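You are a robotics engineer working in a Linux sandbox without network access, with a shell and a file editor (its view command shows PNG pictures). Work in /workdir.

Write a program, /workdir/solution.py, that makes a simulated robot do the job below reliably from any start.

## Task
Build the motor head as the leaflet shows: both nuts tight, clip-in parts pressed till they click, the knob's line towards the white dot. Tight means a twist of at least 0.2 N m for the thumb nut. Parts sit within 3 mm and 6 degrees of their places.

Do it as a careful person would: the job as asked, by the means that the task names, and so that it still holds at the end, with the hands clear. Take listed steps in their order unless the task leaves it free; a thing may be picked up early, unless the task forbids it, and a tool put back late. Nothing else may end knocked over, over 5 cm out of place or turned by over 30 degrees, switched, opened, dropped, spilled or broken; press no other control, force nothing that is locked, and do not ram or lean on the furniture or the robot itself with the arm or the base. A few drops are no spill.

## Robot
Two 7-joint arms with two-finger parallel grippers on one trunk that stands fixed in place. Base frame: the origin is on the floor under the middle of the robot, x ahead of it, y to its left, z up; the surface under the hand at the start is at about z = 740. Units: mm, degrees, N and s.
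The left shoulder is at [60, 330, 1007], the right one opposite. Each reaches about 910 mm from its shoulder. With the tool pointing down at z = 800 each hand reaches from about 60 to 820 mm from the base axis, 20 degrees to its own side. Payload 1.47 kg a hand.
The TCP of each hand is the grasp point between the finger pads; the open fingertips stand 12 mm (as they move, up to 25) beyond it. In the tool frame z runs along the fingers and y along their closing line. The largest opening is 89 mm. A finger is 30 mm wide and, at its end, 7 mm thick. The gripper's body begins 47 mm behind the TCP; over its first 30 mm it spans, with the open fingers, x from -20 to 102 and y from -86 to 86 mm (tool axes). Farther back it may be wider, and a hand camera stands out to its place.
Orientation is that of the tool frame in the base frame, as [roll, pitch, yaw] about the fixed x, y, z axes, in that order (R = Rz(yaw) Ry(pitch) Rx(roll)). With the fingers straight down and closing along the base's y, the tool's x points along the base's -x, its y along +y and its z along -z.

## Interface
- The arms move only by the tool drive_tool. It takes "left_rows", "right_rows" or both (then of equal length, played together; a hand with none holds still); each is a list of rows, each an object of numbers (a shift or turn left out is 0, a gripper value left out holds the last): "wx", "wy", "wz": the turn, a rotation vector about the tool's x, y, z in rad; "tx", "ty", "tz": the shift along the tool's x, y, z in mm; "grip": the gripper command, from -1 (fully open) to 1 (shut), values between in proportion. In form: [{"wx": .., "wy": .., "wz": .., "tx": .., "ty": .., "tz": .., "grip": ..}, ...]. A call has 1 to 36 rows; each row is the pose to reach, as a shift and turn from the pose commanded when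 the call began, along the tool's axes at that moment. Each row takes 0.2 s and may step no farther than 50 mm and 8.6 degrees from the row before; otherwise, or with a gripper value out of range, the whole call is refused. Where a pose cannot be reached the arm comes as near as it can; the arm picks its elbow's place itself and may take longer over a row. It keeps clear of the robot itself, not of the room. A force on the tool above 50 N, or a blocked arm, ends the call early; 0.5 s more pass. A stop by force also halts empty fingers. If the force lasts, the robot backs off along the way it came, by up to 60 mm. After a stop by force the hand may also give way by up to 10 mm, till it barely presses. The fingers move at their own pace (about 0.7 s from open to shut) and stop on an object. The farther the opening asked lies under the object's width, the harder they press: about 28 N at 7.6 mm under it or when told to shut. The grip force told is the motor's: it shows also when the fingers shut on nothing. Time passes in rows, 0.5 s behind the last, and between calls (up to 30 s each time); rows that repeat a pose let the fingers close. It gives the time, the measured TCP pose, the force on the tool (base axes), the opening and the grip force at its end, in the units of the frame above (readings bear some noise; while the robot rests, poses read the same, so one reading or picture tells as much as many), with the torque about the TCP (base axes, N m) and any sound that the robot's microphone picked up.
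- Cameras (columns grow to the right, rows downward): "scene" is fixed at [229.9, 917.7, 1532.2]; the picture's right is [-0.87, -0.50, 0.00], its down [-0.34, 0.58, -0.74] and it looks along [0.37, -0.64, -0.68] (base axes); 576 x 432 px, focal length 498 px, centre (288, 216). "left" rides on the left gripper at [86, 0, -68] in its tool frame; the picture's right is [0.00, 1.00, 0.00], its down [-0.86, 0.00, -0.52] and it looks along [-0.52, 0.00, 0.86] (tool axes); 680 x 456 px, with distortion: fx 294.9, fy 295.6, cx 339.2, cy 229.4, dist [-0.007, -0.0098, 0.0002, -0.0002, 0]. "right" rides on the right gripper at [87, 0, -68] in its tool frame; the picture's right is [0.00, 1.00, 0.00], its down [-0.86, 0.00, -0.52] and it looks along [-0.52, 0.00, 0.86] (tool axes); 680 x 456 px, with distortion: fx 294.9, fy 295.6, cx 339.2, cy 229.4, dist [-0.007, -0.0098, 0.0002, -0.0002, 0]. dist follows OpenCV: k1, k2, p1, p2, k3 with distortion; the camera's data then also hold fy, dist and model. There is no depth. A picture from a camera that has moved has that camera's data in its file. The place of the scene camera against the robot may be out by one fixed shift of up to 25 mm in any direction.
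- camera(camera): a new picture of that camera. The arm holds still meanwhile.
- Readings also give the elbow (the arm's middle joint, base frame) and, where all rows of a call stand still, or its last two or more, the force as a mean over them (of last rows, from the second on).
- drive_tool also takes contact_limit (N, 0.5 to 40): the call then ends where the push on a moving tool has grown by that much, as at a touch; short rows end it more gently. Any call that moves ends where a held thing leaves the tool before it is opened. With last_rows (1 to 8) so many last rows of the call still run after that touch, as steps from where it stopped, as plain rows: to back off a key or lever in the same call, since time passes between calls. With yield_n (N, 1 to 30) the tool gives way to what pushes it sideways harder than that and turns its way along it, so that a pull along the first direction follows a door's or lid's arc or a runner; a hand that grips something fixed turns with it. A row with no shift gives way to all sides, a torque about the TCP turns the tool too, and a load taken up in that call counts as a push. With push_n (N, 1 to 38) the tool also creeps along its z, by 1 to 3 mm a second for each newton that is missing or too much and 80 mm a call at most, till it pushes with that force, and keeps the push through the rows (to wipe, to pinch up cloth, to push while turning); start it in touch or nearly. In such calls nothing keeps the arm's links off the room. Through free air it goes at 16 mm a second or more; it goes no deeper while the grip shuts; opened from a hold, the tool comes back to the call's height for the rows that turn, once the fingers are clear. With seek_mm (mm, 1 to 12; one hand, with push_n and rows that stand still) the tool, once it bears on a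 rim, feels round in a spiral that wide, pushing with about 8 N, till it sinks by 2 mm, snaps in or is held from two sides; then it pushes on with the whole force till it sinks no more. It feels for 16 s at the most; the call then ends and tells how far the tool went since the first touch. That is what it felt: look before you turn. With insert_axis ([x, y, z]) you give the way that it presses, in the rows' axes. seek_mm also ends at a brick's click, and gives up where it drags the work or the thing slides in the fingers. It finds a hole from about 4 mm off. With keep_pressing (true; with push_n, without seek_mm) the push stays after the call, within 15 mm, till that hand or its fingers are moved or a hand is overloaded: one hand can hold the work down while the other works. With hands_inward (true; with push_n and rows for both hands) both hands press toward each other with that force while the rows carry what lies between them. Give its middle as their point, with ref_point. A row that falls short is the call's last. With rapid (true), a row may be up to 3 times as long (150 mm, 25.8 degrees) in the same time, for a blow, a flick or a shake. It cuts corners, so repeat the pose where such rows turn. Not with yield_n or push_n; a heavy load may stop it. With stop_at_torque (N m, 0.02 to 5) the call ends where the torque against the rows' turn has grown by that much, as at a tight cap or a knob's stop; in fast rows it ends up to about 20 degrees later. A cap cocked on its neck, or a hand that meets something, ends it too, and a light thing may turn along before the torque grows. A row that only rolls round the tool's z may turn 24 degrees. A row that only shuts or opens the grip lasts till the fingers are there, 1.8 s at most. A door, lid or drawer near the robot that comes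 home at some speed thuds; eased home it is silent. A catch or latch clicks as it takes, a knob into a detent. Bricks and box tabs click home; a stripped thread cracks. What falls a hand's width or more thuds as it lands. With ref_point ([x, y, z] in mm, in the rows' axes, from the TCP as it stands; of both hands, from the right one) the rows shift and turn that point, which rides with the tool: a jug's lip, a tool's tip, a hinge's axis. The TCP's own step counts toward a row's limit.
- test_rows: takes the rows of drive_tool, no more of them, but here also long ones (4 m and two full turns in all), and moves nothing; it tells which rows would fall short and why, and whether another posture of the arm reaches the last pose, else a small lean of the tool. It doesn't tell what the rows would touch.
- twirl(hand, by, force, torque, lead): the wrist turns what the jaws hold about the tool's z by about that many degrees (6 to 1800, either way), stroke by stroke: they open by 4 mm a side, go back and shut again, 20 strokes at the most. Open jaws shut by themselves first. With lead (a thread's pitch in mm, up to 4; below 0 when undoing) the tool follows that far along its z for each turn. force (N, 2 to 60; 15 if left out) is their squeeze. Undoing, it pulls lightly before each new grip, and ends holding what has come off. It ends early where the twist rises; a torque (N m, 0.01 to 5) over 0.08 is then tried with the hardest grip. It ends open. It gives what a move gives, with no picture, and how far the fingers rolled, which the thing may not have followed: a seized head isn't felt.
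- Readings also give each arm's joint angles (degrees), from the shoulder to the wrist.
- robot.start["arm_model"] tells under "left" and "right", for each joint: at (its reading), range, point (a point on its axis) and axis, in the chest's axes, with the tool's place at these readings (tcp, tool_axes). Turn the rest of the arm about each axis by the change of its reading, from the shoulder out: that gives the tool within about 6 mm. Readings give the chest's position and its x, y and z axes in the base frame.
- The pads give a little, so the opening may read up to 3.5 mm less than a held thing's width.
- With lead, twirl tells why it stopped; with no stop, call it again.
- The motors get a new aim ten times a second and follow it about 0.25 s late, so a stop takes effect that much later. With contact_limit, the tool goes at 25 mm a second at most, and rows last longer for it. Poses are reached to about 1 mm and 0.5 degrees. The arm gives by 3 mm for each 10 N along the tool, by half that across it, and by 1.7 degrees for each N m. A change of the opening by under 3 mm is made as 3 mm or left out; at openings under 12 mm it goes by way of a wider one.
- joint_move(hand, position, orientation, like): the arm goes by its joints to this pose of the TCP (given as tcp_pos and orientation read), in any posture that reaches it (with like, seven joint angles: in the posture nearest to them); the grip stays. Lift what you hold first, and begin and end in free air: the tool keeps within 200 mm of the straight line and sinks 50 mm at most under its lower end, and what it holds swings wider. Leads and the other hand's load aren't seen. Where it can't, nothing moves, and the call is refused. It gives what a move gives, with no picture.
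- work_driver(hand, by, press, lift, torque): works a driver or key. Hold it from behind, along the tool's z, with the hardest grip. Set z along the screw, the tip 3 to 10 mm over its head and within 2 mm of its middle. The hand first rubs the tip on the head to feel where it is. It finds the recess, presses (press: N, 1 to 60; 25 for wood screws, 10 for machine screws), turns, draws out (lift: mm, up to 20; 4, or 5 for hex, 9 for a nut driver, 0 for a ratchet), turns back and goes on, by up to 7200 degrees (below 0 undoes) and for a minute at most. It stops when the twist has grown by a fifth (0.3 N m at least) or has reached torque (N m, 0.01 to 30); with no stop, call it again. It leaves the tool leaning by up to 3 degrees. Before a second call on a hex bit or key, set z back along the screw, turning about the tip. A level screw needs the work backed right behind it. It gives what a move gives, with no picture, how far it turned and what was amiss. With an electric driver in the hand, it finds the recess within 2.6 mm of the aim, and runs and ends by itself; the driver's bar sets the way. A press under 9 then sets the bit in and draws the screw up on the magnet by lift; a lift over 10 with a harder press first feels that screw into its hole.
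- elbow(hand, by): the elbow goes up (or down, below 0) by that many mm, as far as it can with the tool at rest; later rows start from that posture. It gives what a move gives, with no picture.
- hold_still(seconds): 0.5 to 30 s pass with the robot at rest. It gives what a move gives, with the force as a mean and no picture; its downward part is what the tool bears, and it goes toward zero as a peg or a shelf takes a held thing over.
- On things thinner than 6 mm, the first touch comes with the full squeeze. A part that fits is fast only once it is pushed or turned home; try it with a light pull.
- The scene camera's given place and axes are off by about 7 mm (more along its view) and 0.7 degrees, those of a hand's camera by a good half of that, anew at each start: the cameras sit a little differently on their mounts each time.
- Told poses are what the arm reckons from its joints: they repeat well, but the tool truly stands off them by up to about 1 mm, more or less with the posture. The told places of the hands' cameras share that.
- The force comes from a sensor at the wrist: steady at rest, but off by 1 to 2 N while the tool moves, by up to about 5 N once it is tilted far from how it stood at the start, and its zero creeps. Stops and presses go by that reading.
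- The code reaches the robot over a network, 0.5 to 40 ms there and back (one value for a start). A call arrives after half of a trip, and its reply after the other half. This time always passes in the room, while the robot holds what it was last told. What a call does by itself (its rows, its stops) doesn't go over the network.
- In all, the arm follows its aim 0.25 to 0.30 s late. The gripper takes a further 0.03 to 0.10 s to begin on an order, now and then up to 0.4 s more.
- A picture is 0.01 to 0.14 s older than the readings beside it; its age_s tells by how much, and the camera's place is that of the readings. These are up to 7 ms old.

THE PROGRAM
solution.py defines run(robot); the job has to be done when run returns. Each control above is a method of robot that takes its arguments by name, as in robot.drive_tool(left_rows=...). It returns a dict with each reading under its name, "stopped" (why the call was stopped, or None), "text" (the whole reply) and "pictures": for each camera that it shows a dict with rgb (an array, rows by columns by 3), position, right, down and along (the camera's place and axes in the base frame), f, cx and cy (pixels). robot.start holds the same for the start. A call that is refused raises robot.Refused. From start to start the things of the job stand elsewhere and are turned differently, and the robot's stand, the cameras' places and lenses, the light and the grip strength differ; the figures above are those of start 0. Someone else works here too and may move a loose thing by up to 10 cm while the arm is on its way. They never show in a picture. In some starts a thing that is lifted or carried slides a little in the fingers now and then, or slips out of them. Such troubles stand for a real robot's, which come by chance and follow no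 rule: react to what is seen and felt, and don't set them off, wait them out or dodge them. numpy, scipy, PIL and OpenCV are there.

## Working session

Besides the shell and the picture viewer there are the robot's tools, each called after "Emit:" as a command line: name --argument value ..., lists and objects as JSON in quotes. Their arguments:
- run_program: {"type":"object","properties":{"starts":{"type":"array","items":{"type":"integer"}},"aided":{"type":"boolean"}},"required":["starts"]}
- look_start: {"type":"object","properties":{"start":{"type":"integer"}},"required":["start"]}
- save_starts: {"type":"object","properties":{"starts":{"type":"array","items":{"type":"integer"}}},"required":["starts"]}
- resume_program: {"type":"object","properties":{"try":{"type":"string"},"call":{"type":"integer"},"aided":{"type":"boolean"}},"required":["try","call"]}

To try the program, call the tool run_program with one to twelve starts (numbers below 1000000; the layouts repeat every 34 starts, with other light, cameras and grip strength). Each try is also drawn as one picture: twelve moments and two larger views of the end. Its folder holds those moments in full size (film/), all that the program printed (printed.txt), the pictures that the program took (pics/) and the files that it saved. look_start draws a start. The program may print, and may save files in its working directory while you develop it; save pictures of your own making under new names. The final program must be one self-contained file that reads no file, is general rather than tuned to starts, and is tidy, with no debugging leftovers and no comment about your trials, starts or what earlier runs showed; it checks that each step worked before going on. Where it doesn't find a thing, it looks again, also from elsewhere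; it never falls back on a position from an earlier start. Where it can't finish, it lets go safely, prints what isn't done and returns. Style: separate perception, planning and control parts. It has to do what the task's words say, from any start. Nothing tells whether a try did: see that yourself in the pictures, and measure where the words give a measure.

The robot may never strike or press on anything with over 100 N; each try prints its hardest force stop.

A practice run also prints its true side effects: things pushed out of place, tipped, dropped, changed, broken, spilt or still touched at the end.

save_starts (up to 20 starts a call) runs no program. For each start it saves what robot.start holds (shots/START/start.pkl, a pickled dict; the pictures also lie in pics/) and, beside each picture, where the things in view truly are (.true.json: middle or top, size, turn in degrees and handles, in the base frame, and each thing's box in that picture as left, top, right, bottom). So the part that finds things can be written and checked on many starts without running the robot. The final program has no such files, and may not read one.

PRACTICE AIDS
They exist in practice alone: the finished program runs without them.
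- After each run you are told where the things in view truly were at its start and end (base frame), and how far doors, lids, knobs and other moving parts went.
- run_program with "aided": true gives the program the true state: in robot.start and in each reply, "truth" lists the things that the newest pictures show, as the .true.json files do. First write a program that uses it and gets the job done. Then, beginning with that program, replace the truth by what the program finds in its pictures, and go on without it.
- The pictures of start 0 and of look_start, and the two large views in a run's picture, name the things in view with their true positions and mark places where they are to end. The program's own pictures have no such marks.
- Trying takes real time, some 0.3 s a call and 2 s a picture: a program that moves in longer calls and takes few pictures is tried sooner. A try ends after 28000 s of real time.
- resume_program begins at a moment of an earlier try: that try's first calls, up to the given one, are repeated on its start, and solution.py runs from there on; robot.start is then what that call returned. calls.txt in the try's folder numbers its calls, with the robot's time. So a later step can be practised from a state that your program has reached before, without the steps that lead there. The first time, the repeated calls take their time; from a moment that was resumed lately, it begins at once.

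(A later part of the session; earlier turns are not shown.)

```bash
cd /workdir && cat src/20_cat*
```

```text
# ======================================================================================
# Catalogue: what the things look like, how they may lie, where they are held and where they belong
# ======================================================================================

ORANGE, RED, YELLOW, GREEN, BLUE, NAVY, WHITE, GREY, SLATE, BLACK, TABLE, ANY, PRINT = range(13)
MIRROR = TABLE

TABLE_TOP, TABLE_WIDTH = 740.0, 1350.0
OPEN = 88.8
FINGER_GAP = 5.0  # between an open finger and a part
CLIP = dict(clips=True, push=45.0)

UPRIGHT, UPSIDE_DOWN = np.eye(4), turn(X, 180)
ON_X_SIDE, ON_Y_SIDE = turn(Y, 90), turn(X, 90)


@dataclass(eq=False)
class Grip:
    """A place to hold a part: the pads close along an axis of the part, on a patch of its faces."""
    axis: np.ndarray
    width: float
    centre: tuple = None
    patch: tuple = None      # the patch's size across and along the part's z; a line on a round face
    penalty: float = 0.0
    headings: int = 1        # in how many directions about the part's z the same grip can be taken
    steepest: float = 180.0  # how far the tool may lean from the part's z
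    way_out: float = 0.0     # how far the hand backs out before it rises, since a finger may lie under the part

    @property
    def openings(self):
        """Of the fingers as they hold the part, and as they come and go."""
        return self.width, min(self.width + 2 * FINGER_GAP, OPEN)


@dataclass(eq=False)
class Kind:
    """One kind of thing. Its frame has z along the way it is put in, and the origin at its foot."""
    name: str
    shape: Shape
    colour: int
    order: int = 1           # how often it looks the same in one turn about z; 0 if it is round
    rests: tuple = (UPRIGHT,)
    rare_rests: tuple = ()
    reversible: bool = False  # whether it looks the same upside down
    grips: tuple = ()
    entry: float = 0.0       # its way from the mouth of its place down to its seat
    lead_in: float = 3.5     # how much of that way it has to go till it can't catch on anything
    squeeze: float = OPEN    # how far under its width the jaws are told to shut
    touch: float = 4.0       # the force with which its place is felt for
    stride: float = 1.0      # the scale of the steps by which its place is felt for
    push: float = 0.0        # the most force with which the fingertips press it home; 0 if it is set down by hand
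    push_point: tuple = (0, 0)
    push_opening: int = 0    # of the fingers as they press
    clips: bool = False
    tight: bool = False      # whether it needs a push all the way in; upside down it drops in and doesn't click

    def resting(self, rest):
        """The pose in which it lies so on the table, with its middle over the origin."""
        centred = rest @ shift(*-self.shape.centre)
        return shift(z=TABLE_TOP - moved(centred, self.shape.hull)[:, 2].min()) @ centred

    def is_resting(self, place):
        """Whether a pose is one of the usual ways to lie on the table."""
        ways = (rest @ symmetry for rest in self.rests for symmetry in self.symmetries(24))
        return any(dot(way[2, :3], place[2, :3]) > 0.99 for way in ways)

    def symmetries(self, steps=12):
        """The turns that leave it looking the same."""
        count = self.order or steps
        return [turn(Z, 360 * k / count) for k in range(count)]

    def reversal(self):
        """The turn that makes its two ends change places."""
        return shift(z=self.shape.high[2]) @ UPSIDE_DOWN


@dataclass(eq=False)
class Thing:
    kind: Kind
    pose: np.ndarray

    @property
    def centre(self):
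        return moved(self.pose, self.kind.shape.centre)


def clearance(points, things, limit=30.0):
    """How far points are from the nearest of some things, up to a limit; below 0 inside one."""
    flat = points.reshape(-1, 3)
    nearest = np.full(len(flat), limit)
    low, high = flat.min(0) - limit, flat.max(0) + limit
    for thing in things:
        shape, centre = thing.kind.shape, thing.centre
        if (centre + shape.radius > low).all() and (centre - shape.radius < high).all():
            local = moved(inverse(thing.pose), flat)
            near = (np.abs(local - shape.centre) < shape.high - shape.centre + limit).all(1)
            if near.any():
                nearest[near] = np.minimum(nearest[near], shape.clearance(local[near]))
    return nearest.reshape(points.shape[:-1])


def mirrored(make):
    return [make(1), make(-1)]


def mark(size, z, colour, at=(0, 0), **options):
    return Solid(size, (z, z), colour, at, **options)


DECK_FLOOR, WELL_FLOOR, COVER_TOP = 8.0, 12.0, 132.0

DECK = Kind("deck", Shape([
    Solid(241, (0, DECK_FLOOR), BLACK, edges=False),
    Solid(247, (7, 16), ORANGE, hole=241),
    Solid(139, (DECK_FLOOR, 30), BLACK, hole=133),
    Solid(133, (DECK_FLOOR, WELL_FLOOR), BLACK, edges=False),
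    Solid(55.5, (WELL_FLOOR, 14.5), BLACK, hole=49.6),
    *mirrored(lambda s: Solid((29.4, 63.6), (DECK_FLOOR, 26), BLACK, (86 * s, 0), hole=(23.3, 57.6))),
    Solid((67.5, 23.3), (DECK_FLOOR, 18), BLACK, (0, -86), hole=(61.5, 17.5)),
    Solid((71.4, 27.3), (DECK_FLOOR, 26), BLACK, (0, 87), hole=(65.3, 21.3)),
    Solid(31, (DECK_FLOOR, 22), WHITE, (-62, -62), hole=24),
    Solid((29.4, 29.4), (DECK_FLOOR, 18), WHITE, (62, -62), hole=(23.2, 23.2)),
    *mirrored(lambda s: Solid((36, 34), (0, 15), BLACK, (142 * s, 0), bevel=2)),
    *mirrored(lambda s: mark(11, 15, BLACK, (144 * s, 0))),
    *mirrored(lambda s: Solid(14, (DECK_FLOOR, 138), BLACK, (61 * s, 61))),
    *mirrored(lambda s: Solid(6, (138, 156), ANY, (61 * s, 61))),
], 4), BLACK)

COVER = Kind("cover", Shape([
    Solid(232, (0, 6), BLACK, edges=False),
    Solid(237, (6, 18), ORANGE),
    *[Solid(229 - 5.5 * k, (18 + 28 * k, 46 + 28 * k), BLACK, edges=False) for k in range(4)],
    Solid(210, (COVER_TOP - 2, COVER_TOP), BLACK),
    Solid(52, (COVER_TOP, 148.5), BLACK, hole=44),
    Solid(5.7, (COVER_TOP, 143), ANY, (44, -58)),
    mark((33, 40), COVER_TOP, ORANGE, (-42, -60), hole=(24, 31)),
    mark(5.4, COVER_TOP, WHITE, (44, -35)),
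    mark(10.5, COVER_TOP, BLACK, (0, -78)),
    *mirrored(lambda s: mark(7.8, COVER_TOP, BLACK, (61 * s, 61))),
    *mirrored(lambda s: mark((15, 24), COVER_TOP, BLACK, (70 * s, 0))),
], 4), BLACK, grips=(Grip(Y, 52, (0, 0, 140.5), (0, 16), headings=24, steepest=30),), entry=18, lead_in=16.3)

RACK = Kind("rack", Shape([
    Solid((200, 40), (0, 22), SLATE, bevel=1.5),
    Solid((226, 30), (0, 3), ANY, edges=False),
    *[mark(size, 22, BLACK, (x, 0)) for size, x in ((11, -84), (11, -27), (10.2, 25), ((23.3, 30.4), 77))],
]), SLATE)

LEAFLET = Kind("leaflet", Shape([Solid((420, 301), (-3, 0), PRINT)], 10), WHITE, rests=(turn(X, 60),))

LEAFLET_FOOT = Kind("leaflet's foot", Shape([Solid((430, 200), (0, 3), PRINT, (0, 92))], 20), WHITE)
FOOT_UNDER_LEAFLET = shift(y=-150.5) @ turn(X, -60)

POST = Kind("cord post", Shape([
    Solid(9.4, (0, 13), ORANGE, bevel=1), Solid(15.7, (13, 39), ORANGE), Solid(25, (39, 45), ORANGE, bevel=2),
], 2), ORANGE, order=0, rests=(turn(Y, 80),), rare_rests=(UPSIDE_DOWN, turn(Y, 105)),
    grips=(Grip(Y, 25, (0, 0, 42), (0, 5)), Grip(Z, 45, (0, 0, 22.5), (6, 6), 6), Grip(Y, 15.7, (0, 0, 22), (0, 16), 12)),
    entry=13, **CLIP)

BOARD = Kind("speed board", Shape([
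    Solid((60, 16), (0, 10.5), BLACK, bevel=1), Solid((68, 2), (10.5, 56), GREEN, (0, 3)),
    Solid((26, 10), (20, 50), ANY, (15, -3)), Solid((19, 7), (41, 51), YELLOW, (-18, -1.5)),
]), GREEN, rests=(UPRIGHT, ON_Y_SIDE), rare_rests=(turn(X, -95),),
    grips=(Grip(X, 68, (0, 3, 34), (2, 44)), Grip(Z, 56, (0, 3, 28), (2, 56), 6), Grip(X, 60, (0, -3, 5.2), (9, 9), 12)),
    entry=10, push_point=(0, 3), **CLIP)

CAPACITOR = Kind("capacitor", Shape([
    Solid(22, (0, 46), NAVY, bevel=1), mark(19, 46, WHITE),
], 2), NAVY, order=0, rests=(UPRIGHT, ON_X_SIDE), rare_rests=(UPSIDE_DOWN,),
    grips=(Grip(Y, 22, (0, 0, 23), (0, 44)), Grip(Z, 46, (0, 0, 23), (14, 14), 3)), entry=14, tight=True, **CLIP)

RELAY = Kind("relay", Shape([
    Solid((22, 22), (0, 30), YELLOW, bevel=1.5),
], 2), YELLOW, order=4, rests=(UPRIGHT, ON_X_SIDE), reversible=True,
    grips=(Grip(Y, 22, (0, 0, 15), (19, 27)), Grip(Z, 30, (0, 0, 15), (19, 19), 3)), entry=10, tight=True, **CLIP)

SILENCER = Kind("silencer", Shape([
    Solid((22, 56), (0, 66), GREY, bevel=2),
]), GREY, order=2, rare_rests=(ON_X_SIDE, ON_Y_SIDE), reversible=True,
    grips=(Grip(X, 22, (0, 0, 33), (52, 62)), Grip(Y, 56, (0, 0, 33), (18, 62), 4)), entry=18,
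    squeeze=6, push=6)

FILTER = Kind("exhaust filter", Shape([
    Solid((64, 20), (0, 60), GREEN, hole=None, bevel=1),
    Solid((52, 20.6), (6, 52), ANY, edges=False),
]), GREEN, order=2, rare_rests=(ON_X_SIDE, ON_Y_SIDE),
    grips=(Grip(Y, 20, (0, 0, 30), (60, 58)), Grip(X, 64, (0, 0, 30), (18, 58), 4)), entry=18,
    push=30)

GASKET = Kind("gasket", Shape([
    Solid(92, (0, 10), RED, hole=59, bevel=1),
]), RED, order=0, reversible=True, grips=(Grip(Y, 20.6, (0, 35.7, 5), (24, 9)),), entry=8, squeeze=6)

MOTOR = Kind("motor", Shape([
    Solid(129.4, (0, 39), MIRROR), Solid(122.2, (39, 44.5), GREY),
    Solid((80, 44), (44.5, 78), SLATE, edges=False), Solid((62, 60), (44.5, 78), SLATE, edges=False),
    Solid(56, (78, 88), ANY, edges=False), Solid((118, 14), (78, 90), ANY, edges=False),
    Solid((95.5, 27), (88, 98), BLACK, bevel=1), *mirrored(lambda s: Solid(9, (98, 100), WHITE, (37 * s, 0))),
    Solid(29.6, (98, 112.5), ANY, bevel=0.8), mark(27, 112.5, WHITE, edges=False),
], 2.5), SLATE, order=2, grips=(Grip(Y, 60, (0, 0, 61), (30, 30), steepest=45),), entry=12, push=10)

MOUNT = Kind("motor mount", Shape([
    Solid(42, (0, 15), BLUE, hole=30.5, bevel=1),
], 2), BLUE, order=0, rare_rests=(ON_X_SIDE,), reversible=True,
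    grips=(Grip(Y, 42, (0, 0, 7.5), (0, 14)),), entry=12, squeeze=0.5, touch=1.6, stride=0.7, push=20, push_opening=26)

NUT = Kind("thumb nut", Shape([
    Solid(13.7, (0, 7), ANY), Solid(27, (7, 18), WHITE, bevel=1), mark(6, 18, BLACK),
], 2), WHITE, order=0, rare_rests=(UPSIDE_DOWN, ON_X_SIDE),
    grips=(Grip(Y, 27, (0, 0, 12.5), (0, 10)),), entry=16, push=3)

LAMP = Kind("pilot lens", Shape([
    Solid(8.6, (0, 11.7), BLACK, bevel=1), Solid(14, (11.7, 17), GREEN), Solid(14, (13, 22.3), GREEN, bevel=2.5),
], 1.5), GREEN, order=0, rests=(ON_X_SIDE,), rare_rests=(UPSIDE_DOWN,),
    grips=(Grip(Y, 14, (0, 0, 16), (0, 8)), Grip(Z, 22.3, (0, 0, 11.2), (6, 6), 6)), entry=11.7, **CLIP)

ROCKER = Kind("rocker", Shape([
    Solid((21.5, 28.7), (0, 16.8), BLACK), Solid((26, 33), (16.8, 19), BLACK), Solid((18, 25), (19, 25), RED, bevel=1),
], 2), RED, order=2, rests=(UPRIGHT, turn(Y, 82), turn(X, 82)), rare_rests=(UPSIDE_DOWN,),
    grips=(Grip(X, 26, (0, 0, 18), (33, 2)), Grip(Y, 33, (0, 0, 18), (26, 2)), Grip(X, 18, (0, 0, 22), (23, 5), 2)),
    entry=14.5, **CLIP)

KNOB = Kind("knob", Shape([
    Solid(29, (0, 17.8), GREY, bevel=1.5), mark((3, 13), 17.8, WHITE, (0, 7)),
], 1.5), GREY, rare_rests=(UPSIDE_DOWN, ON_X_SIDE),
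    grips=(Grip(Y, 29.7, (0, 0, 9), (0, 15), headings=24),), entry=10, **CLIP)

PAD = Kind("air filter pad", Shape([
    Solid(41, (0, 15), YELLOW, bevel=1.5),
], 2), YELLOW, order=0, rare_rests=(ON_X_SIDE,), reversible=True,
    grips=(Grip(Y, 41, (0, 0, 7.5), (0, 13)),), entry=16.5, squeeze=5, push=6)

CAP = Kind("vent cap", Shape([
    Solid(59, (0, 15), ORANGE, hole=52, bevel=2), Solid(53, (10.5, 15), ORANGE, edges=False),
    mark(6, 15, BLACK), mark(42, 15, ANY, hole=30, edges=False),
], 2.5), ORANGE, order=0, rare_rests=(UPSIDE_DOWN, ON_X_SIDE),
    grips=(Grip(Y, 59, (0, 0, 7.5), (0, 13)),), entry=10, **CLIP)

HANDLE = Kind("handle", Shape([
    Solid((160, 26), (49.5, 63.5), ORANGE, bevel=3),
    *mirrored(lambda s: Solid((20, 26), (8.6, 49.5), ORANGE, (70 * s, 0), bevel=2)),
    *mirrored(lambda s: Solid((13.4, 22), (0, 8.6), ORANGE, (70 * s, 0), bevel=1)),
]), ORANGE, order=2, rests=(UPRIGHT, ON_Y_SIDE), rare_rests=(UPSIDE_DOWN,),
    grips=(Grip(Y, 26, (0, 0, 56.5), (60, 9)), Grip(X, 20, (70, 0, 28), (22, 38), 10, way_out=50)), entry=8.6, **CLIP)

# Everything on the table. Of things alike in colour the larger come first, so that no small one is seen in a large one.
LANDMARKS = (LEAFLET, COVER, DECK, RACK, GASKET, HANDLE, FILTER, MOTOR)
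SMALL_PARTS = (BOARD, SILENCER, SILENCER, CAP, PAD, MOUNT, RELAY, CAPACITOR, POST, POST, NUT, NUT, KNOB, ROCKER, LAMP)

# Places in the rack in which a part stands upright.
NESTS = ((POST, RACK, shift(-84, 0, 9)), (POST, RACK, shift(-27, 0, 9)),
         (LAMP, RACK, shift(25, 0, 10.3)), (ROCKER, RACK, shift(77, 0, 5.2)))

# The leaflet's steps in their order: the part, what it goes onto, and its seat in that thing's frame.
STEPS = (
    (POST, DECK, shift(-144, 0, 2)), (POST, DECK, shift(144, 0, 2)),
    (BOARD, DECK, shift(0, -86, DECK_FLOOR)),
    (CAPACITOR, DECK, shift(-62, -62, DECK_FLOOR)), (RELAY, DECK, shift(62, -62, DECK_FLOOR)),
    (SILENCER, DECK, shift(-86, 0, DECK_FLOOR)), (SILENCER, DECK, shift(86, 0, DECK_FLOOR)),
    (FILTER, DECK, shift(0, 87, DECK_FLOOR)),
    (GASKET, DECK, shift(0, 0, WELL_FLOOR)),
    (MOTOR, DECK, shift(0, 0, WELL_FLOOR + 6)),
    (MOUNT, MOTOR, shift(0, 0, 98.5)),
    (COVER, DECK, shift(0, 0, DECK_FLOOR)),
    (NUT, COVER, shift(-61, 61, COVER_TOP)), (NUT, COVER, shift(61, 61, COVER_TOP)),
    (LAMP, COVER, shift(0, -78, COVER_TOP - 11.7)), (ROCKER, COVER, shift(-42, -60, COVER_TOP - 15)),
    (KNOB, COVER, shift(44, -58, COVER_TOP + 0.2)),
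    (PAD, COVER, shift(0, 0, COVER_TOP)),
    (CAP, COVER, shift(0, 0, COVER_TOP + 6)),
    (HANDLE, COVER, shift(0, 0, COVER_TOP - 8)),
)


def fingertip(opening):
    """How far the fingertips stand beyond the TCP."""
    return np.sqrt(55.0 ** 2 - (opening / 2 - 9) ** 2) - 30.04


@functools.lru_cache(maxsize=None)
def hand_kind(opening):
    """The gripper, its camera and the wrist in the tool frame."""
    tip, side = fingertip(opening), opening / 2

    def finger(s):
        return [Solid((31, 7), (tip - 42, tip), BLACK, (0, s * (side + 3.5))),
                Solid((17, 12), (tip - 42, tip - 7), BLACK, (0, s * (side + 6)), edges=False),
                Solid((28, 22), (tip - 58, tip - 34), BLACK, (0, s * (side + 8)), edges=False),
                Solid((28, side + 42), (tip - 85, tip - 52), BLACK, (0, s * (side + 42) / 2), edges=False)]
    return Kind("hand", Shape([
        *finger(1), *finger(-1),
        Solid((56, 100), (-80, -46), BLACK, edges=False), Solid((78, 100), (-150, -80), BLACK, edges=False),
        Solid((34, 38), (-132, -83), BLACK, (-46, 0), edges=False),
        Solid((46, 46), (-105, -60), BLACK, (90, 0), edges=False),
        Solid((70, 30), (-165, -105), BLACK, (65, 0), edges=False),
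        Solid(96, (-290, -150), ANY, edges=False),
    ], 6), BLACK)


def fingertip_kind():
    """The ends of the open fingers, by which a hand's camera finds out how it sits."""
    tip, side = 11.45, OPEN / 2
    return Kind("fingertips", Shape([solid for s in (1, -1) for solid in (
        Solid((30.9, 5), (tip - 9, tip), BLACK, (0.6, s * (side + 4.5))),
        Solid((29.1, 2), (tip - 9, tip - 0.9), BLACK, (0.6, s * (side + 1))),
        Solid((30.9, 7), (tip - 39, tip - 9), BLACK, (0.6, s * (side + 3.5)), edges=False))], 1), BLACK)
```

```bash
cd /workdir && sed -n 1,420p src/30_perception.py
```

```text
# ======================================================================================
# Perception
# ======================================================================================

COARSE = 2  # pixels of a picture to one of its backdrop, each way
FARTHEST = 980  # how far ahead of the robot things are looked for


def likelihoods():
    """Log of the chance that a surface of each colour (rows) is labelled with each colour (columns)."""
    chances = np.full((PRINT + 1, ANY + 1), 0.01)
    for colour in (ORANGE, RED, YELLOW, GREEN, BLUE, NAVY):
        chances[colour, [colour, BLACK]] = 0.85, 0.03
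    neutrals = [WHITE, GREY, SLATE, BLACK]
    chances[WHITE, neutrals] = 0.55, 0.3, 0.06, 0.01
    chances[GREY, [TABLE, ANY, *neutrals]] = 0.025, 0.035, 0.04, 0.5, 0.33, 0.04
    chances[SLATE, neutrals] = 0.01, 0.08, 0.62, 0.2
    chances[BLACK, neutrals] = 0.005, 0.02, 0.3, 0.6
    chances[TABLE, [TABLE, ANY, *neutrals]] = 0.88, 0.02, 0.01, 0.015, 0.02, 0.02
    chances[[ANY, PRINT]] = 0.025
    chances[ANY, [TABLE, ANY, *neutrals]] = 0.14, 0.1, 0.12, 0.16, 0.16, 0.16
    chances[PRINT, [TABLE, ANY, *neutrals]] = 0.02, 0.04, 0.42, 0.22, 0.09, 0.06
    chances[[BLUE, NAVY, NAVY, ORANGE], [NAVY, BLUE, BLACK, RED]] = 0.06, 0.06, 0.1, 0.03
    return np.log(chances).astype(np.float32)


LIKELIHOOD = likelihoods()


def hue_saturation_value(image):
    hue, saturation, value = cv2.split(cv2.cvtColor(image.astype(np.float32), cv2.COLOR_RGB2HSV))
    return (hue + 30) % 360 - 30, saturation, value


def label_colours(image, table_tone):
    """Names the colour of each pixel, after balancing the picture by the table's known tone."""
    hue, saturation, value = hue_saturation_value(image * (140, 110, 90) / table_tone)
    labels = np.select([value > 215, value > 125, value > 60], [WHITE, GREY, SLATE], BLACK)
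    tinted = (saturation > 0.22) & (value * saturation > 14)
    labels[tinted] = ANY
    for colour, low, high, least in ((TABLE, 12, 36, 0), (ORANGE, 13, 35, 0.58), (RED, -20, 13, 0.48),
                                     (YELLOW, 35, 72, 0.45), (GREEN, 80, 160, 0.3), (BLUE, 195, 225, 0.42),
                                     (NAVY, 225, 265, 0.3)):
        labels[tinted & (hue > low) & (hue <= high) & (saturation > least)] = colour
    labels[(labels == ORANGE) & (value < 75)] = TABLE
    return labels.astype(np.int8)


@dataclass(eq=False)
class Camera:
    """What has been learnt of a hand's camera: how it sits against its told place, and how the table looks in it."""
    offset: np.ndarray = field(default_factory=lambda: np.eye(4))
    pivot: np.ndarray = field(default_factory=lambda: np.zeros(3))
    table_tone: np.ndarray = field(default_factory=lambda: np.array([140.0, 110.0, 90.0]))


class View:
    """One picture of a hand's camera, freed of distortion, with what is known to be in it."""

    def __init__(self, picture, camera, hand):
        self.camera, self.hand = camera, hand
        axes = np.stack([picture["right"], picture["down"], picture["along"]], 1)
        self.told = pose(Rotation.from_matrix(axes).as_matrix(), picture["position"])
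        self.focal = np.array([picture["f"], picture.get("fy", picture["f"])], np.float32)
        self.middle = np.array([picture["cx"], picture["cy"]], np.float32) - 0.5
        lens = np.array([[self.focal[0], 0, self.middle[0]], [0, self.focal[1], self.middle[1]], [0, 0, 1]])
        self.size = np.array(picture["rgb"].shape[1::-1])
        maps = cv2.initUndistortRectifyMap(lens, np.asarray(picture.get("dist", np.zeros(5)), float), None, lens,
                                           tuple(self.size), cv2.CV_32FC1)
        straight = cv2.remap(picture["rgb"].astype(np.float32), *maps, cv2.INTER_CUBIC, borderMode=cv2.BORDER_REPLICATE)
        self.image = cv2.GaussianBlur(np.clip(straight, 0, 255), (0, 0), 0.6)
        small = cv2.resize(self.image, tuple(self.size // COARSE), interpolation=cv2.INTER_AREA)
        hue, saturation, value = hue_saturation_value(small)
        brown = (hue > 15) & (hue < 42) & (saturation > 0.22) & (saturation < 0.58) & (value > 60)
        if brown.mean() > 0.06:
            camera.table_tone = np.median(small[brown], 0)
        self.colours = label_colours(small, camera.table_tone)
        self.bare = (self.colours == TABLE) & (np.abs(small.mean(2) / camera.table_tone.mean() - 0.97) < 0.25)
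        self.stage([], None)

    @property
    def pose(self):
        return self.told @ self.camera.offset

    @property
    def eye(self):
        return self.pose[:3, 3]

    def project(self, points):
        """Pixels of points, and whether they are in the picture."""
        return self.pixels_of(moved(inverse(self.pose), points))

    def pixels_of(self, local):
        depth = np.maximum(local[..., 2], 1)
        u, v = (local[..., k] / depth * self.focal[k] + self.middle[k] for k in (0, 1))
        return np.stack([u, v], -1), (depth > 15) & (u > 3) & (v > 3) & (u < self.size[0] - 4) & (v < self.size[1] - 4)

    def rays(self, low, high):
        """The lines of sight through a window of the backdrop."""
        cells = np.stack(np.meshgrid(np.arange(low[0], high[0]), np.arange(low[1], high[1])), -1)
        flat = ((cells + 0.5) * COARSE - 0.5 - self.middle) / self.focal
        return unit(np.concatenate([flat, np.ones_like(flat[..., :1])], -1)) @ self.pose[:3, :3].T

    def stage(self, things, table):
        """Makes the backdrop anew: the depth, the owner and the colour of what is known at each pixel."""
        shape = self.colours.shape
        self.depth, self.owner = np.full(shape, np.inf, np.float32), np.zeros(shape, np.int64)
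        self.shown = np.full(shape, ANY, np.int8)
        if table is not None:
            rays = self.rays((0, 0), shape[::-1])
            ground = self.eye + rays * (TABLE_TOP - self.eye[2]) / np.minimum(rays[..., 2:], -1e-3)
            self.shown[table.inset(ground) > 0] = TABLE
        for thing in [self.hand, *things]:
            self.paint(thing)

    def paint(self, thing):
        """Adds a thing to the backdrop."""
        back, to_camera = inverse(thing.pose), inverse(self.pose) @ thing.pose
        eye = moved(back, self.eye)
        for solid in thing.kind.shape.solids:
            local = moved(to_camera, solid.hull_points())
            if local[:, 2].max() < 15 or (thing is self.hand and solid.clearance(eye) < 10):
                continue
            pixels = (local[:, :2] / np.maximum(local[:, 2:], 5) * self.focal + self.middle) / COARSE
            low, high = (np.clip(p, 0, self.size // COARSE).astype(int) for p in (pixels.min(0), pixels.max(0) + 1))
            if (high <= low).any():
                continue
            rays = self.rays(low, high).reshape(-1, 3) @ back[:3, :3].T
            depth = solid.hit(eye, np.where(np.abs(rays) < 1e-9, 1e-9, rays)).reshape((high - low)[::-1])
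            window = np.s_[low[1]:high[1], low[0]:high[0]]
            nearer = depth < self.depth[window]
            self.depth[window][nearer], self.owner[window][nearer] = depth[nearer], id(thing)
            self.shown[window][nearer] = solid.colour

    def cell(self, pixels):
        """Indices into the backdrop."""
        return tuple(np.clip((pixels[..., k] + 0.5) / COARSE, 0, int(self.size[k]) // COARSE - 1).astype(int) for k in (1, 0))

    def hidden(self, pixels, ranges, thing=None):
        """Whether something else stands before points at these pixels and distances."""
        cell = self.cell(pixels)
        return (self.depth[cell] < ranges - 2) & (self.owner[cell] != id(thing))

    def gain(self, colour, pixels):
        """How much better a colour explains pixels than the backdrop does."""
        cell = self.cell(pixels)
        return LIKELIHOOD[colour, self.colours[cell]] - LIKELIHOOD[self.shown[cell], self.colours[cell]]

    def sample(self, pixels):
        pixels = pixels.astype(np.float32)
        return cv2.remap(self.image, pixels[..., 0], pixels[..., 1], cv2.INTER_LINEAR, borderMode=cv2.BORDER_REPLICATE)


@dataclass
class Table:
    """The table's top as a rectangle."""
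    low: np.ndarray
    high: np.ndarray

    def inset(self, points):
        """How far points lie inside its edges, seen from above."""
        return np.minimum(points[..., :2] - self.low, self.high - points[..., :2]).min(-1)


def ground_grid(low, high, spacing, height):
    xs, ys = (np.arange(a, b + spacing / 2, spacing) for a, b in zip(low, high))
    return np.stack(np.broadcast_arrays(xs[:, None], ys[None], height), -1)


def find_table(views):
    """Finds the table's borders as long straight edges in its plane, on which the pictures agree."""
    grid = ground_grid((200, -800), (1300, 1200), 4, TABLE_TOP)
    steps = []
    for view in views:
        pixels, seen = view.project(grid)
        tones = np.where((seen & ~view.hidden(pixels, np.inf))[..., None], np.log(view.sample(pixels) + 10), np.nan)
        steps.append([np.abs(np.roll(tones, 1, axis) - np.roll(tones, -1, axis)).max(2) for axis in (0, 1)])
    steps = np.array(steps, np.float32)
    borne_out = (steps > 0.05).sum(0) > 0.6 * np.isfinite(steps).sum(0)
    xs, ys = grid[:, 0, 0], grid[0, :, 1]
    across = borne_out[0][:, (ys > -350) & (ys < 750)].mean(1)
    front, back = (xs[side > max(0.35, 0.8 * side.max())] for side in (across * (xs < 500), across * (xs > 950)))
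    along = ndimage.uniform_filter1d(borne_out[1][(xs > 450) & (xs < 900)].mean(0), 3)
    right = ys[(along + np.interp(ys + TABLE_WIDTH, ys, along, right=-1)).argmax()]
    return Table(np.array([front.max(initial=xs[0]) - 3, right]), np.array([back.min(initial=xs[-1]), right + TABLE_WIDTH]))


# ---- Fitting by edges ----

def find_edges(view, thing, reach):
    """Pairs the thing's edges with those of a picture, within about that many pixels.

    Gives the points, the pixels that each moves per mm of shift, how far off the picture's edge is, and a weight.
    """
    shape, eye = thing.kind.shape, view.eye
    if not view.project(moved(thing.pose, shape.hull))[1].any():
        return None
    local_eye = moved(inverse(thing.pose), eye)
    points, tangents, probes, _, outline = shape.contours(local_eye)
    points, tangents = moved(thing.pose, points), tangents @ thing.pose[:3, :3].T
    pixels, seen = view.project(points)
    ranges = np.linalg.norm(points - eye, axis=1)
    for nudge in ((0, 0), (3, 0), (-3, 0), (0, 3), (0, -3)):
        seen &= ~view.hidden(pixels + nudge, ranges - 2 * any(nudge), thing)
    seen[seen] = ~np.isfinite(shape.hit(probes[seen], unit(local_eye - probes[seen])))
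    if seen.sum() < 4:
        return None
    points, tangents, pixels, outline = points[seen], tangents[seen], pixels[seen], outline[seen]
    along = unit(view.project(points + 0.3 * tangents)[0] - pixels)
    across = np.stack([-along[:, 1], along[:, 0]], 1)
    gains = np.stack([dot(view.project(points + 0.1 * axis)[0] - pixels, across) / 0.1 for axis in (X, Y, Z)], 1)
    steps = np.arange(-np.ceil(2.5 * reach) - 1, np.ceil(2.5 * reach) + 1.1, 0.5)
    line = pixels[:, None] + steps[:, None] * across[:, None]
    profile = sum(view.sample(line + k * along[:, None]) for k in (-1.2, 0, 1.2)) / 3
    slope, steps = np.linalg.norm(profile[:, 2:] - profile[:, :-2], axis=2), steps[1:-1]
    peaks = (slope[:, 1:-1] >= slope[:, 2:]) & (slope[:, 1:-1] > slope[:, :-2])
    merit = np.sqrt(slope[:, 1:-1]) * peaks * np.exp(-0.5 * (steps[1:-1] / reach) ** 2)
    rows, best = np.arange(len(merit)), merit.argmax(1) + 1
    before, peak, after = (slope[rows, best + k] for k in (-1, 0, 1))
    offsets = steps[best] + 0.25 * (before - after) / np.minimum(before - 2 * peak + after, -1e-6)
    weights = np.clip((peak - 3) / 15, 0, 1) * (merit.max(1) > 0) * np.where(outline, 1, 0.6)
    return points, gains, offsets, weights


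FIXED = np.zeros((6, 6))
PLANAR = np.diag([10, 10, 0, 0, 0, 0.15])
FREE = np.diag([5, 5, 5, 0.08, 0.08, 0.15])
WIDE = (10, 7, 5, 3, 2, 1.5, 1, 1)


def fit_edges(things, views, freedom=PLANAR, reaches=(3, 2, 1.5, 1, 1), camera_freedom=FIXED):
    """Moves things, and cameras on their mounts, till the things' edges lie on those of the pictures.

    The columns of a freedom are the shifts and turns that may be made, each of its likely size.
    Gives for each thing how many points of its edges the pictures bear out, and how many they should show.
    """
    cameras = list(dict.fromkeys(view.camera for view in views))
    starts = {item: 6 * k for k, item in enumerate([*things, *cameras])}
    total = np.zeros(6 * len(starts))
    for reach in reaches:
        normal, pull, support = np.eye(len(total)), -total, {thing: np.zeros(2) for thing in things}
        for view, thing in itertools.product(views, things):
            found = find_edges(view, thing, reach)
            if found is None:
                continue
            points, gains, offsets, weights = found
            support[thing] += ((np.abs(offsets) < 1.2) & (weights > 0.1)).sum(), len(offsets)
            axes, pivot = view.pose[:3, :3], moved(view.pose, view.camera.pivot)
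            rows = np.c_[np.c_[gains, np.cross(points - thing.centre, gains)] @ freedom,
                         -np.c_[gains @ axes, np.cross(points - pivot, gains) @ axes] @ camera_freedom]
            index = np.r_[starts[thing] + np.arange(6), starts[view.camera] + np.arange(6)]
            weighted = rows * (weights / (1 + (offsets / (0.6 * reach)) ** 2) / reach ** 2)[:, None]
            normal[np.ix_(index, index)] += weighted.T @ rows
            pull[index] += weighted.T @ offsets
        step = np.linalg.solve(normal, pull)
        total = total + step
        for thing in things:
            thing.pose = twisted(thing.pose, freedom @ step[starts[thing]:][:6], thing.centre)
        for camera in cameras:
            camera.offset = camera.offset @ twisted(np.eye(4), camera_freedom @ step[starts[camera]:][:6], camera.pivot)
    return list(support.values())


def calibrate_by_fingers(views):
    """Finds how a camera sits from its own open fingertips, in several pictures of that camera."""
    view = copy.copy(views[0])
    view.image, view.depth = np.mean([v.image for v in views], 0), np.full_like(view.depth, np.inf)
    tips, camera = Thing(fingertip_kind(), view.hand.pose), view.camera
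    to_camera = inverse(view.told) @ tips.pose
    eye, shape = moved(inverse(to_camera), np.zeros(3)), tips.kind.shape
    points, _, probes, _, outline = shape.contours(eye)
    points = moved(to_camera, points[outline & ~np.isfinite(shape.hit(probes, unit(eye - probes)))])
    inside = moved(to_camera, shape.points[::12])
    shifts = np.array(list(itertools.product(np.arange(-14, 14.1), repeat=3)))[:, None]
    grey = np.log(view.image.mean(2) + 15)
    slope = cv2.GaussianBlur(np.hypot(*np.gradient(grey)), (0, 0), 1.5)

    def mean_at(layer, samples):
        pixels = np.clip(view.pixels_of(samples - shifts)[0].round().astype(int), 0, view.size - 1)
        return layer[pixels[..., 1], pixels[..., 0]].mean(1)
    best = shifts[(8 * mean_at(slope, points) - mean_at(grey, inside[::4])).argmax(), 0]
    camera.offset, camera.pivot = shift(*best), points.mean(0) - best
    fit_edges([tips], [view], FIXED, (3, 2, 1.5, 1, 1), np.diag([2, 2, 2, 0, 0, 0.008]))


# ---- Finding by colour ----

@functools.lru_cache(maxsize=None)
def colour_samples(kind, count=160):
    """Points of a kind's surface, its rarer colours favoured: points, normals, colours and areas."""
    shape = kind.shape
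    colours = np.array([solid.colour for solid in shape.solids])[shape.owner]
    chance = np.bincount(colours)[colours] ** -0.6 * (colours != MIRROR)
    marks = (np.arange(count) + np.arange(count) * 0.618 % 1) / count
    chosen = np.searchsorted(np.cumsum(chance) / chance.sum(), marks, "right")
    areas = shape.spacing ** 2 * chance.sum() / (count * chance[chosen])
    return shape.points[chosen].astype(np.float32), shape.normals[chosen].astype(np.float32), colours[chosen], areas


def colour_gain(kind, poses, views, count=160):
    """For each pose of a kind, how much better than the backdrop it explains the pictures, and how many pixels."""
    points, normals, colours, areas = colour_samples(kind, count)
    gains, covered = np.zeros(len(poses)), np.zeros(len(poses))
    for view in views:
        local = (inverse(view.pose) @ poses).astype(np.float32)
        centres = local[:, :3, :3] @ kind.shape.centre + local[:, :3, 3]
        rows = (np.abs(centres[:, :2]) < centres[:, 2:] * view.size / 2 / view.focal + 1.5 * kind.shape.radius).all(1)
        if not rows.any():
            continue
        axes = local[rows, :3, :3].transpose(0, 2, 1)
        spots = points @ axes + local[rows, None, :3, 3]
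        pixels, seen = view.pixels_of(spots)
        seen &= ~view.hidden(pixels, np.sqrt(dot(spots, spots)))
        facing = np.maximum(-dot(normals @ axes, spots), 0) / np.maximum(spots[..., 2], 15) ** 3
        weights = seen * areas * facing * view.focal.prod()
        gains[rows] += dot(weights, view.gain(colours, pixels))
        covered[rows] += weights.sum(1)
    return gains, covered


def colour_votes(kind, views, points):
    """How well the pictures agree that a kind's colour, yet unexplained, is at some points."""
    votes, weights = np.zeros(points.shape[:-1]), np.full(points.shape[:-1], 0.5)
    for view in views:
        pixels, seen = view.project(points)
        seen &= ~view.hidden(pixels, np.linalg.norm(points - view.eye, axis=-1))
        votes += seen * np.maximum(view.gain(kind.colour, pixels), -1.5)
        weights += seen
    return np.maximum(votes / weights, 0) ** 2


def likely_spots(kind, views, low, high, count):
    """The places on the table where a kind may well lie."""
    hull = moved(kind.resting(kind.rests[0]), kind.shape.hull)
    size = np.sort(np.ptp(hull, axis=0)[:2]) @ (0.75, 0.25)
    spacing = max(size / 8, 3)
    grid = ground_grid(low, high, spacing, hull[:, 2].mean())
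    mass = colour_votes(kind, views, grid)
    score, spots, reach = ndimage.gaussian_filter(mass, 0.3 * size / spacing), [], kind.shape.radius + 4
    least = max(0.03, 0.04 * score.max())
    while len(spots) < count and score.max() > least:
        peak = spot = grid[np.unravel_index(score.argmax(), score.shape)]
        for _ in range(3):
            near = np.linalg.norm(grid - spot, axis=2) < reach
            spot = np.average(grid[near], 0, mass[near] + 1e-9)
        score *= np.interp(np.linalg.norm(grid - peak, axis=2) / reach, (0.6, 0.7, 1.5, 2), (0, 0.3, 0.6, 1))
        if all(np.linalg.norm(spot - other) > 0.4 * reach for other in spots):
            spots.append(spot)
    return spots


def sliding(stride):
    """The moves of a thing that lies on the table."""
    return np.diag([stride, stride, 0, 0, 0, 0.2])[[0, 1, 5]]


def tumbling(stride):
    """The moves of a thing that may lie anyhow."""
    return np.diag([stride] * 3 + [0.25] * 3)


def climb(kind, views, starts, moves):
    """The pose that best explains the colours, found from some poses on by ever smaller shifts and turns."""
    def nudged(poses, amounts):
        return twisted(poses, amounts @ moves, poses[..., :3, :3] @ kind.shape.centre + poses[..., :3, 3])
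    poses, steps = np.array(starts), np.ones((len(starts), len(moves)))
    signs = np.vstack([np.zeros(len(moves)), np.eye(len(moves)), -np.eye(len(moves))])
    for kept, samples in [(len(poses), 120)] * 4 + [(10, 250)] * 3 + [(4, 600)] * 4 + [(1, 1500)] * 4:
        poses, steps = poses[:kept], steps[:kept]
        trials = nudged(poses[:, None], signs * steps[:, None]).reshape(-1, 4, 4)
        gains = colour_gain(kind, trials, views, samples)[0].reshape(-1, len(signs))
        rise = np.maximum(gains[:, 1:] - gains[:, :1], 0)
        move = (rise > 0.3 * rise.max(1, keepdims=True)) @ signs[1:]
        order = np.argsort(-gains.max(1))
        poses, steps = nudged(poses, move * steps)[order], (steps * np.where(move != 0, 0.9, 0.65))[order]
    return poses[0]


def face_pointer(thing, views):
    """Turns an upright thing about its axis till its y axis runs along the bright line on its top."""
    def brightness(points):
        points, total = moved(thing.pose, points + thing.kind.shape.high[2] * Z), np.zeros(points.shape[:2])
        for view in views:
            pixels, seen = view.project(points)
            ranges = np.linalg.norm(points - view.eye, axis=2)
            if (seen & ~view.hidden(pixels, ranges, thing)).all():
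                values = view.sample(pixels).mean(2)
                total += (values / np.median(values) - 1) * (200 / ranges.mean()) ** 4
        return total
    spokes = spins("z", np.radians(np.arange(0, 360, 4.0)))[..., 1]
    profile = brightness(np.arange(4, 12.1, 2)[:, None, None] * spokes).mean(0)
    if profile.max() > 0:
        thing.pose = thing.pose @ turn(Z, heading(spokes[profile.argmax()]) - 90)
        strip = ground_grid((-4.5, 2.5), (4.5, 10.5), 0.25, 0)
        for _ in range(2):
            cuts = brightness(strip)
            weights = np.maximum(cuts - (cuts.max(0) + np.median(cuts, 0)) / 2, 0) + 1e-9
            slope = np.polyfit(strip[0, :, 1], np.average(strip[..., 0], 0, weights), 1)[0]
            thing.pose = thing.pose @ turn(Z, -np.degrees(np.arctan(slope)))


@dataclass(eq=False)
class Finding:
    """A thing as the pictures suggest it, with the gain over the backdrop and the share of its edges seen."""
    thing: Thing
    gain: float
    pixels: float
    support: float
    edges: float

    @property
    def quality(self):
        unseen = self.thing.kind.shape.radius ** 2
        return (self.gain + 3 * self.support * self.pixels) / (self.pixels + 0.5 * unseen)

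    @property
    def weight(self):
        return self.gain * (1 + self.support)
```

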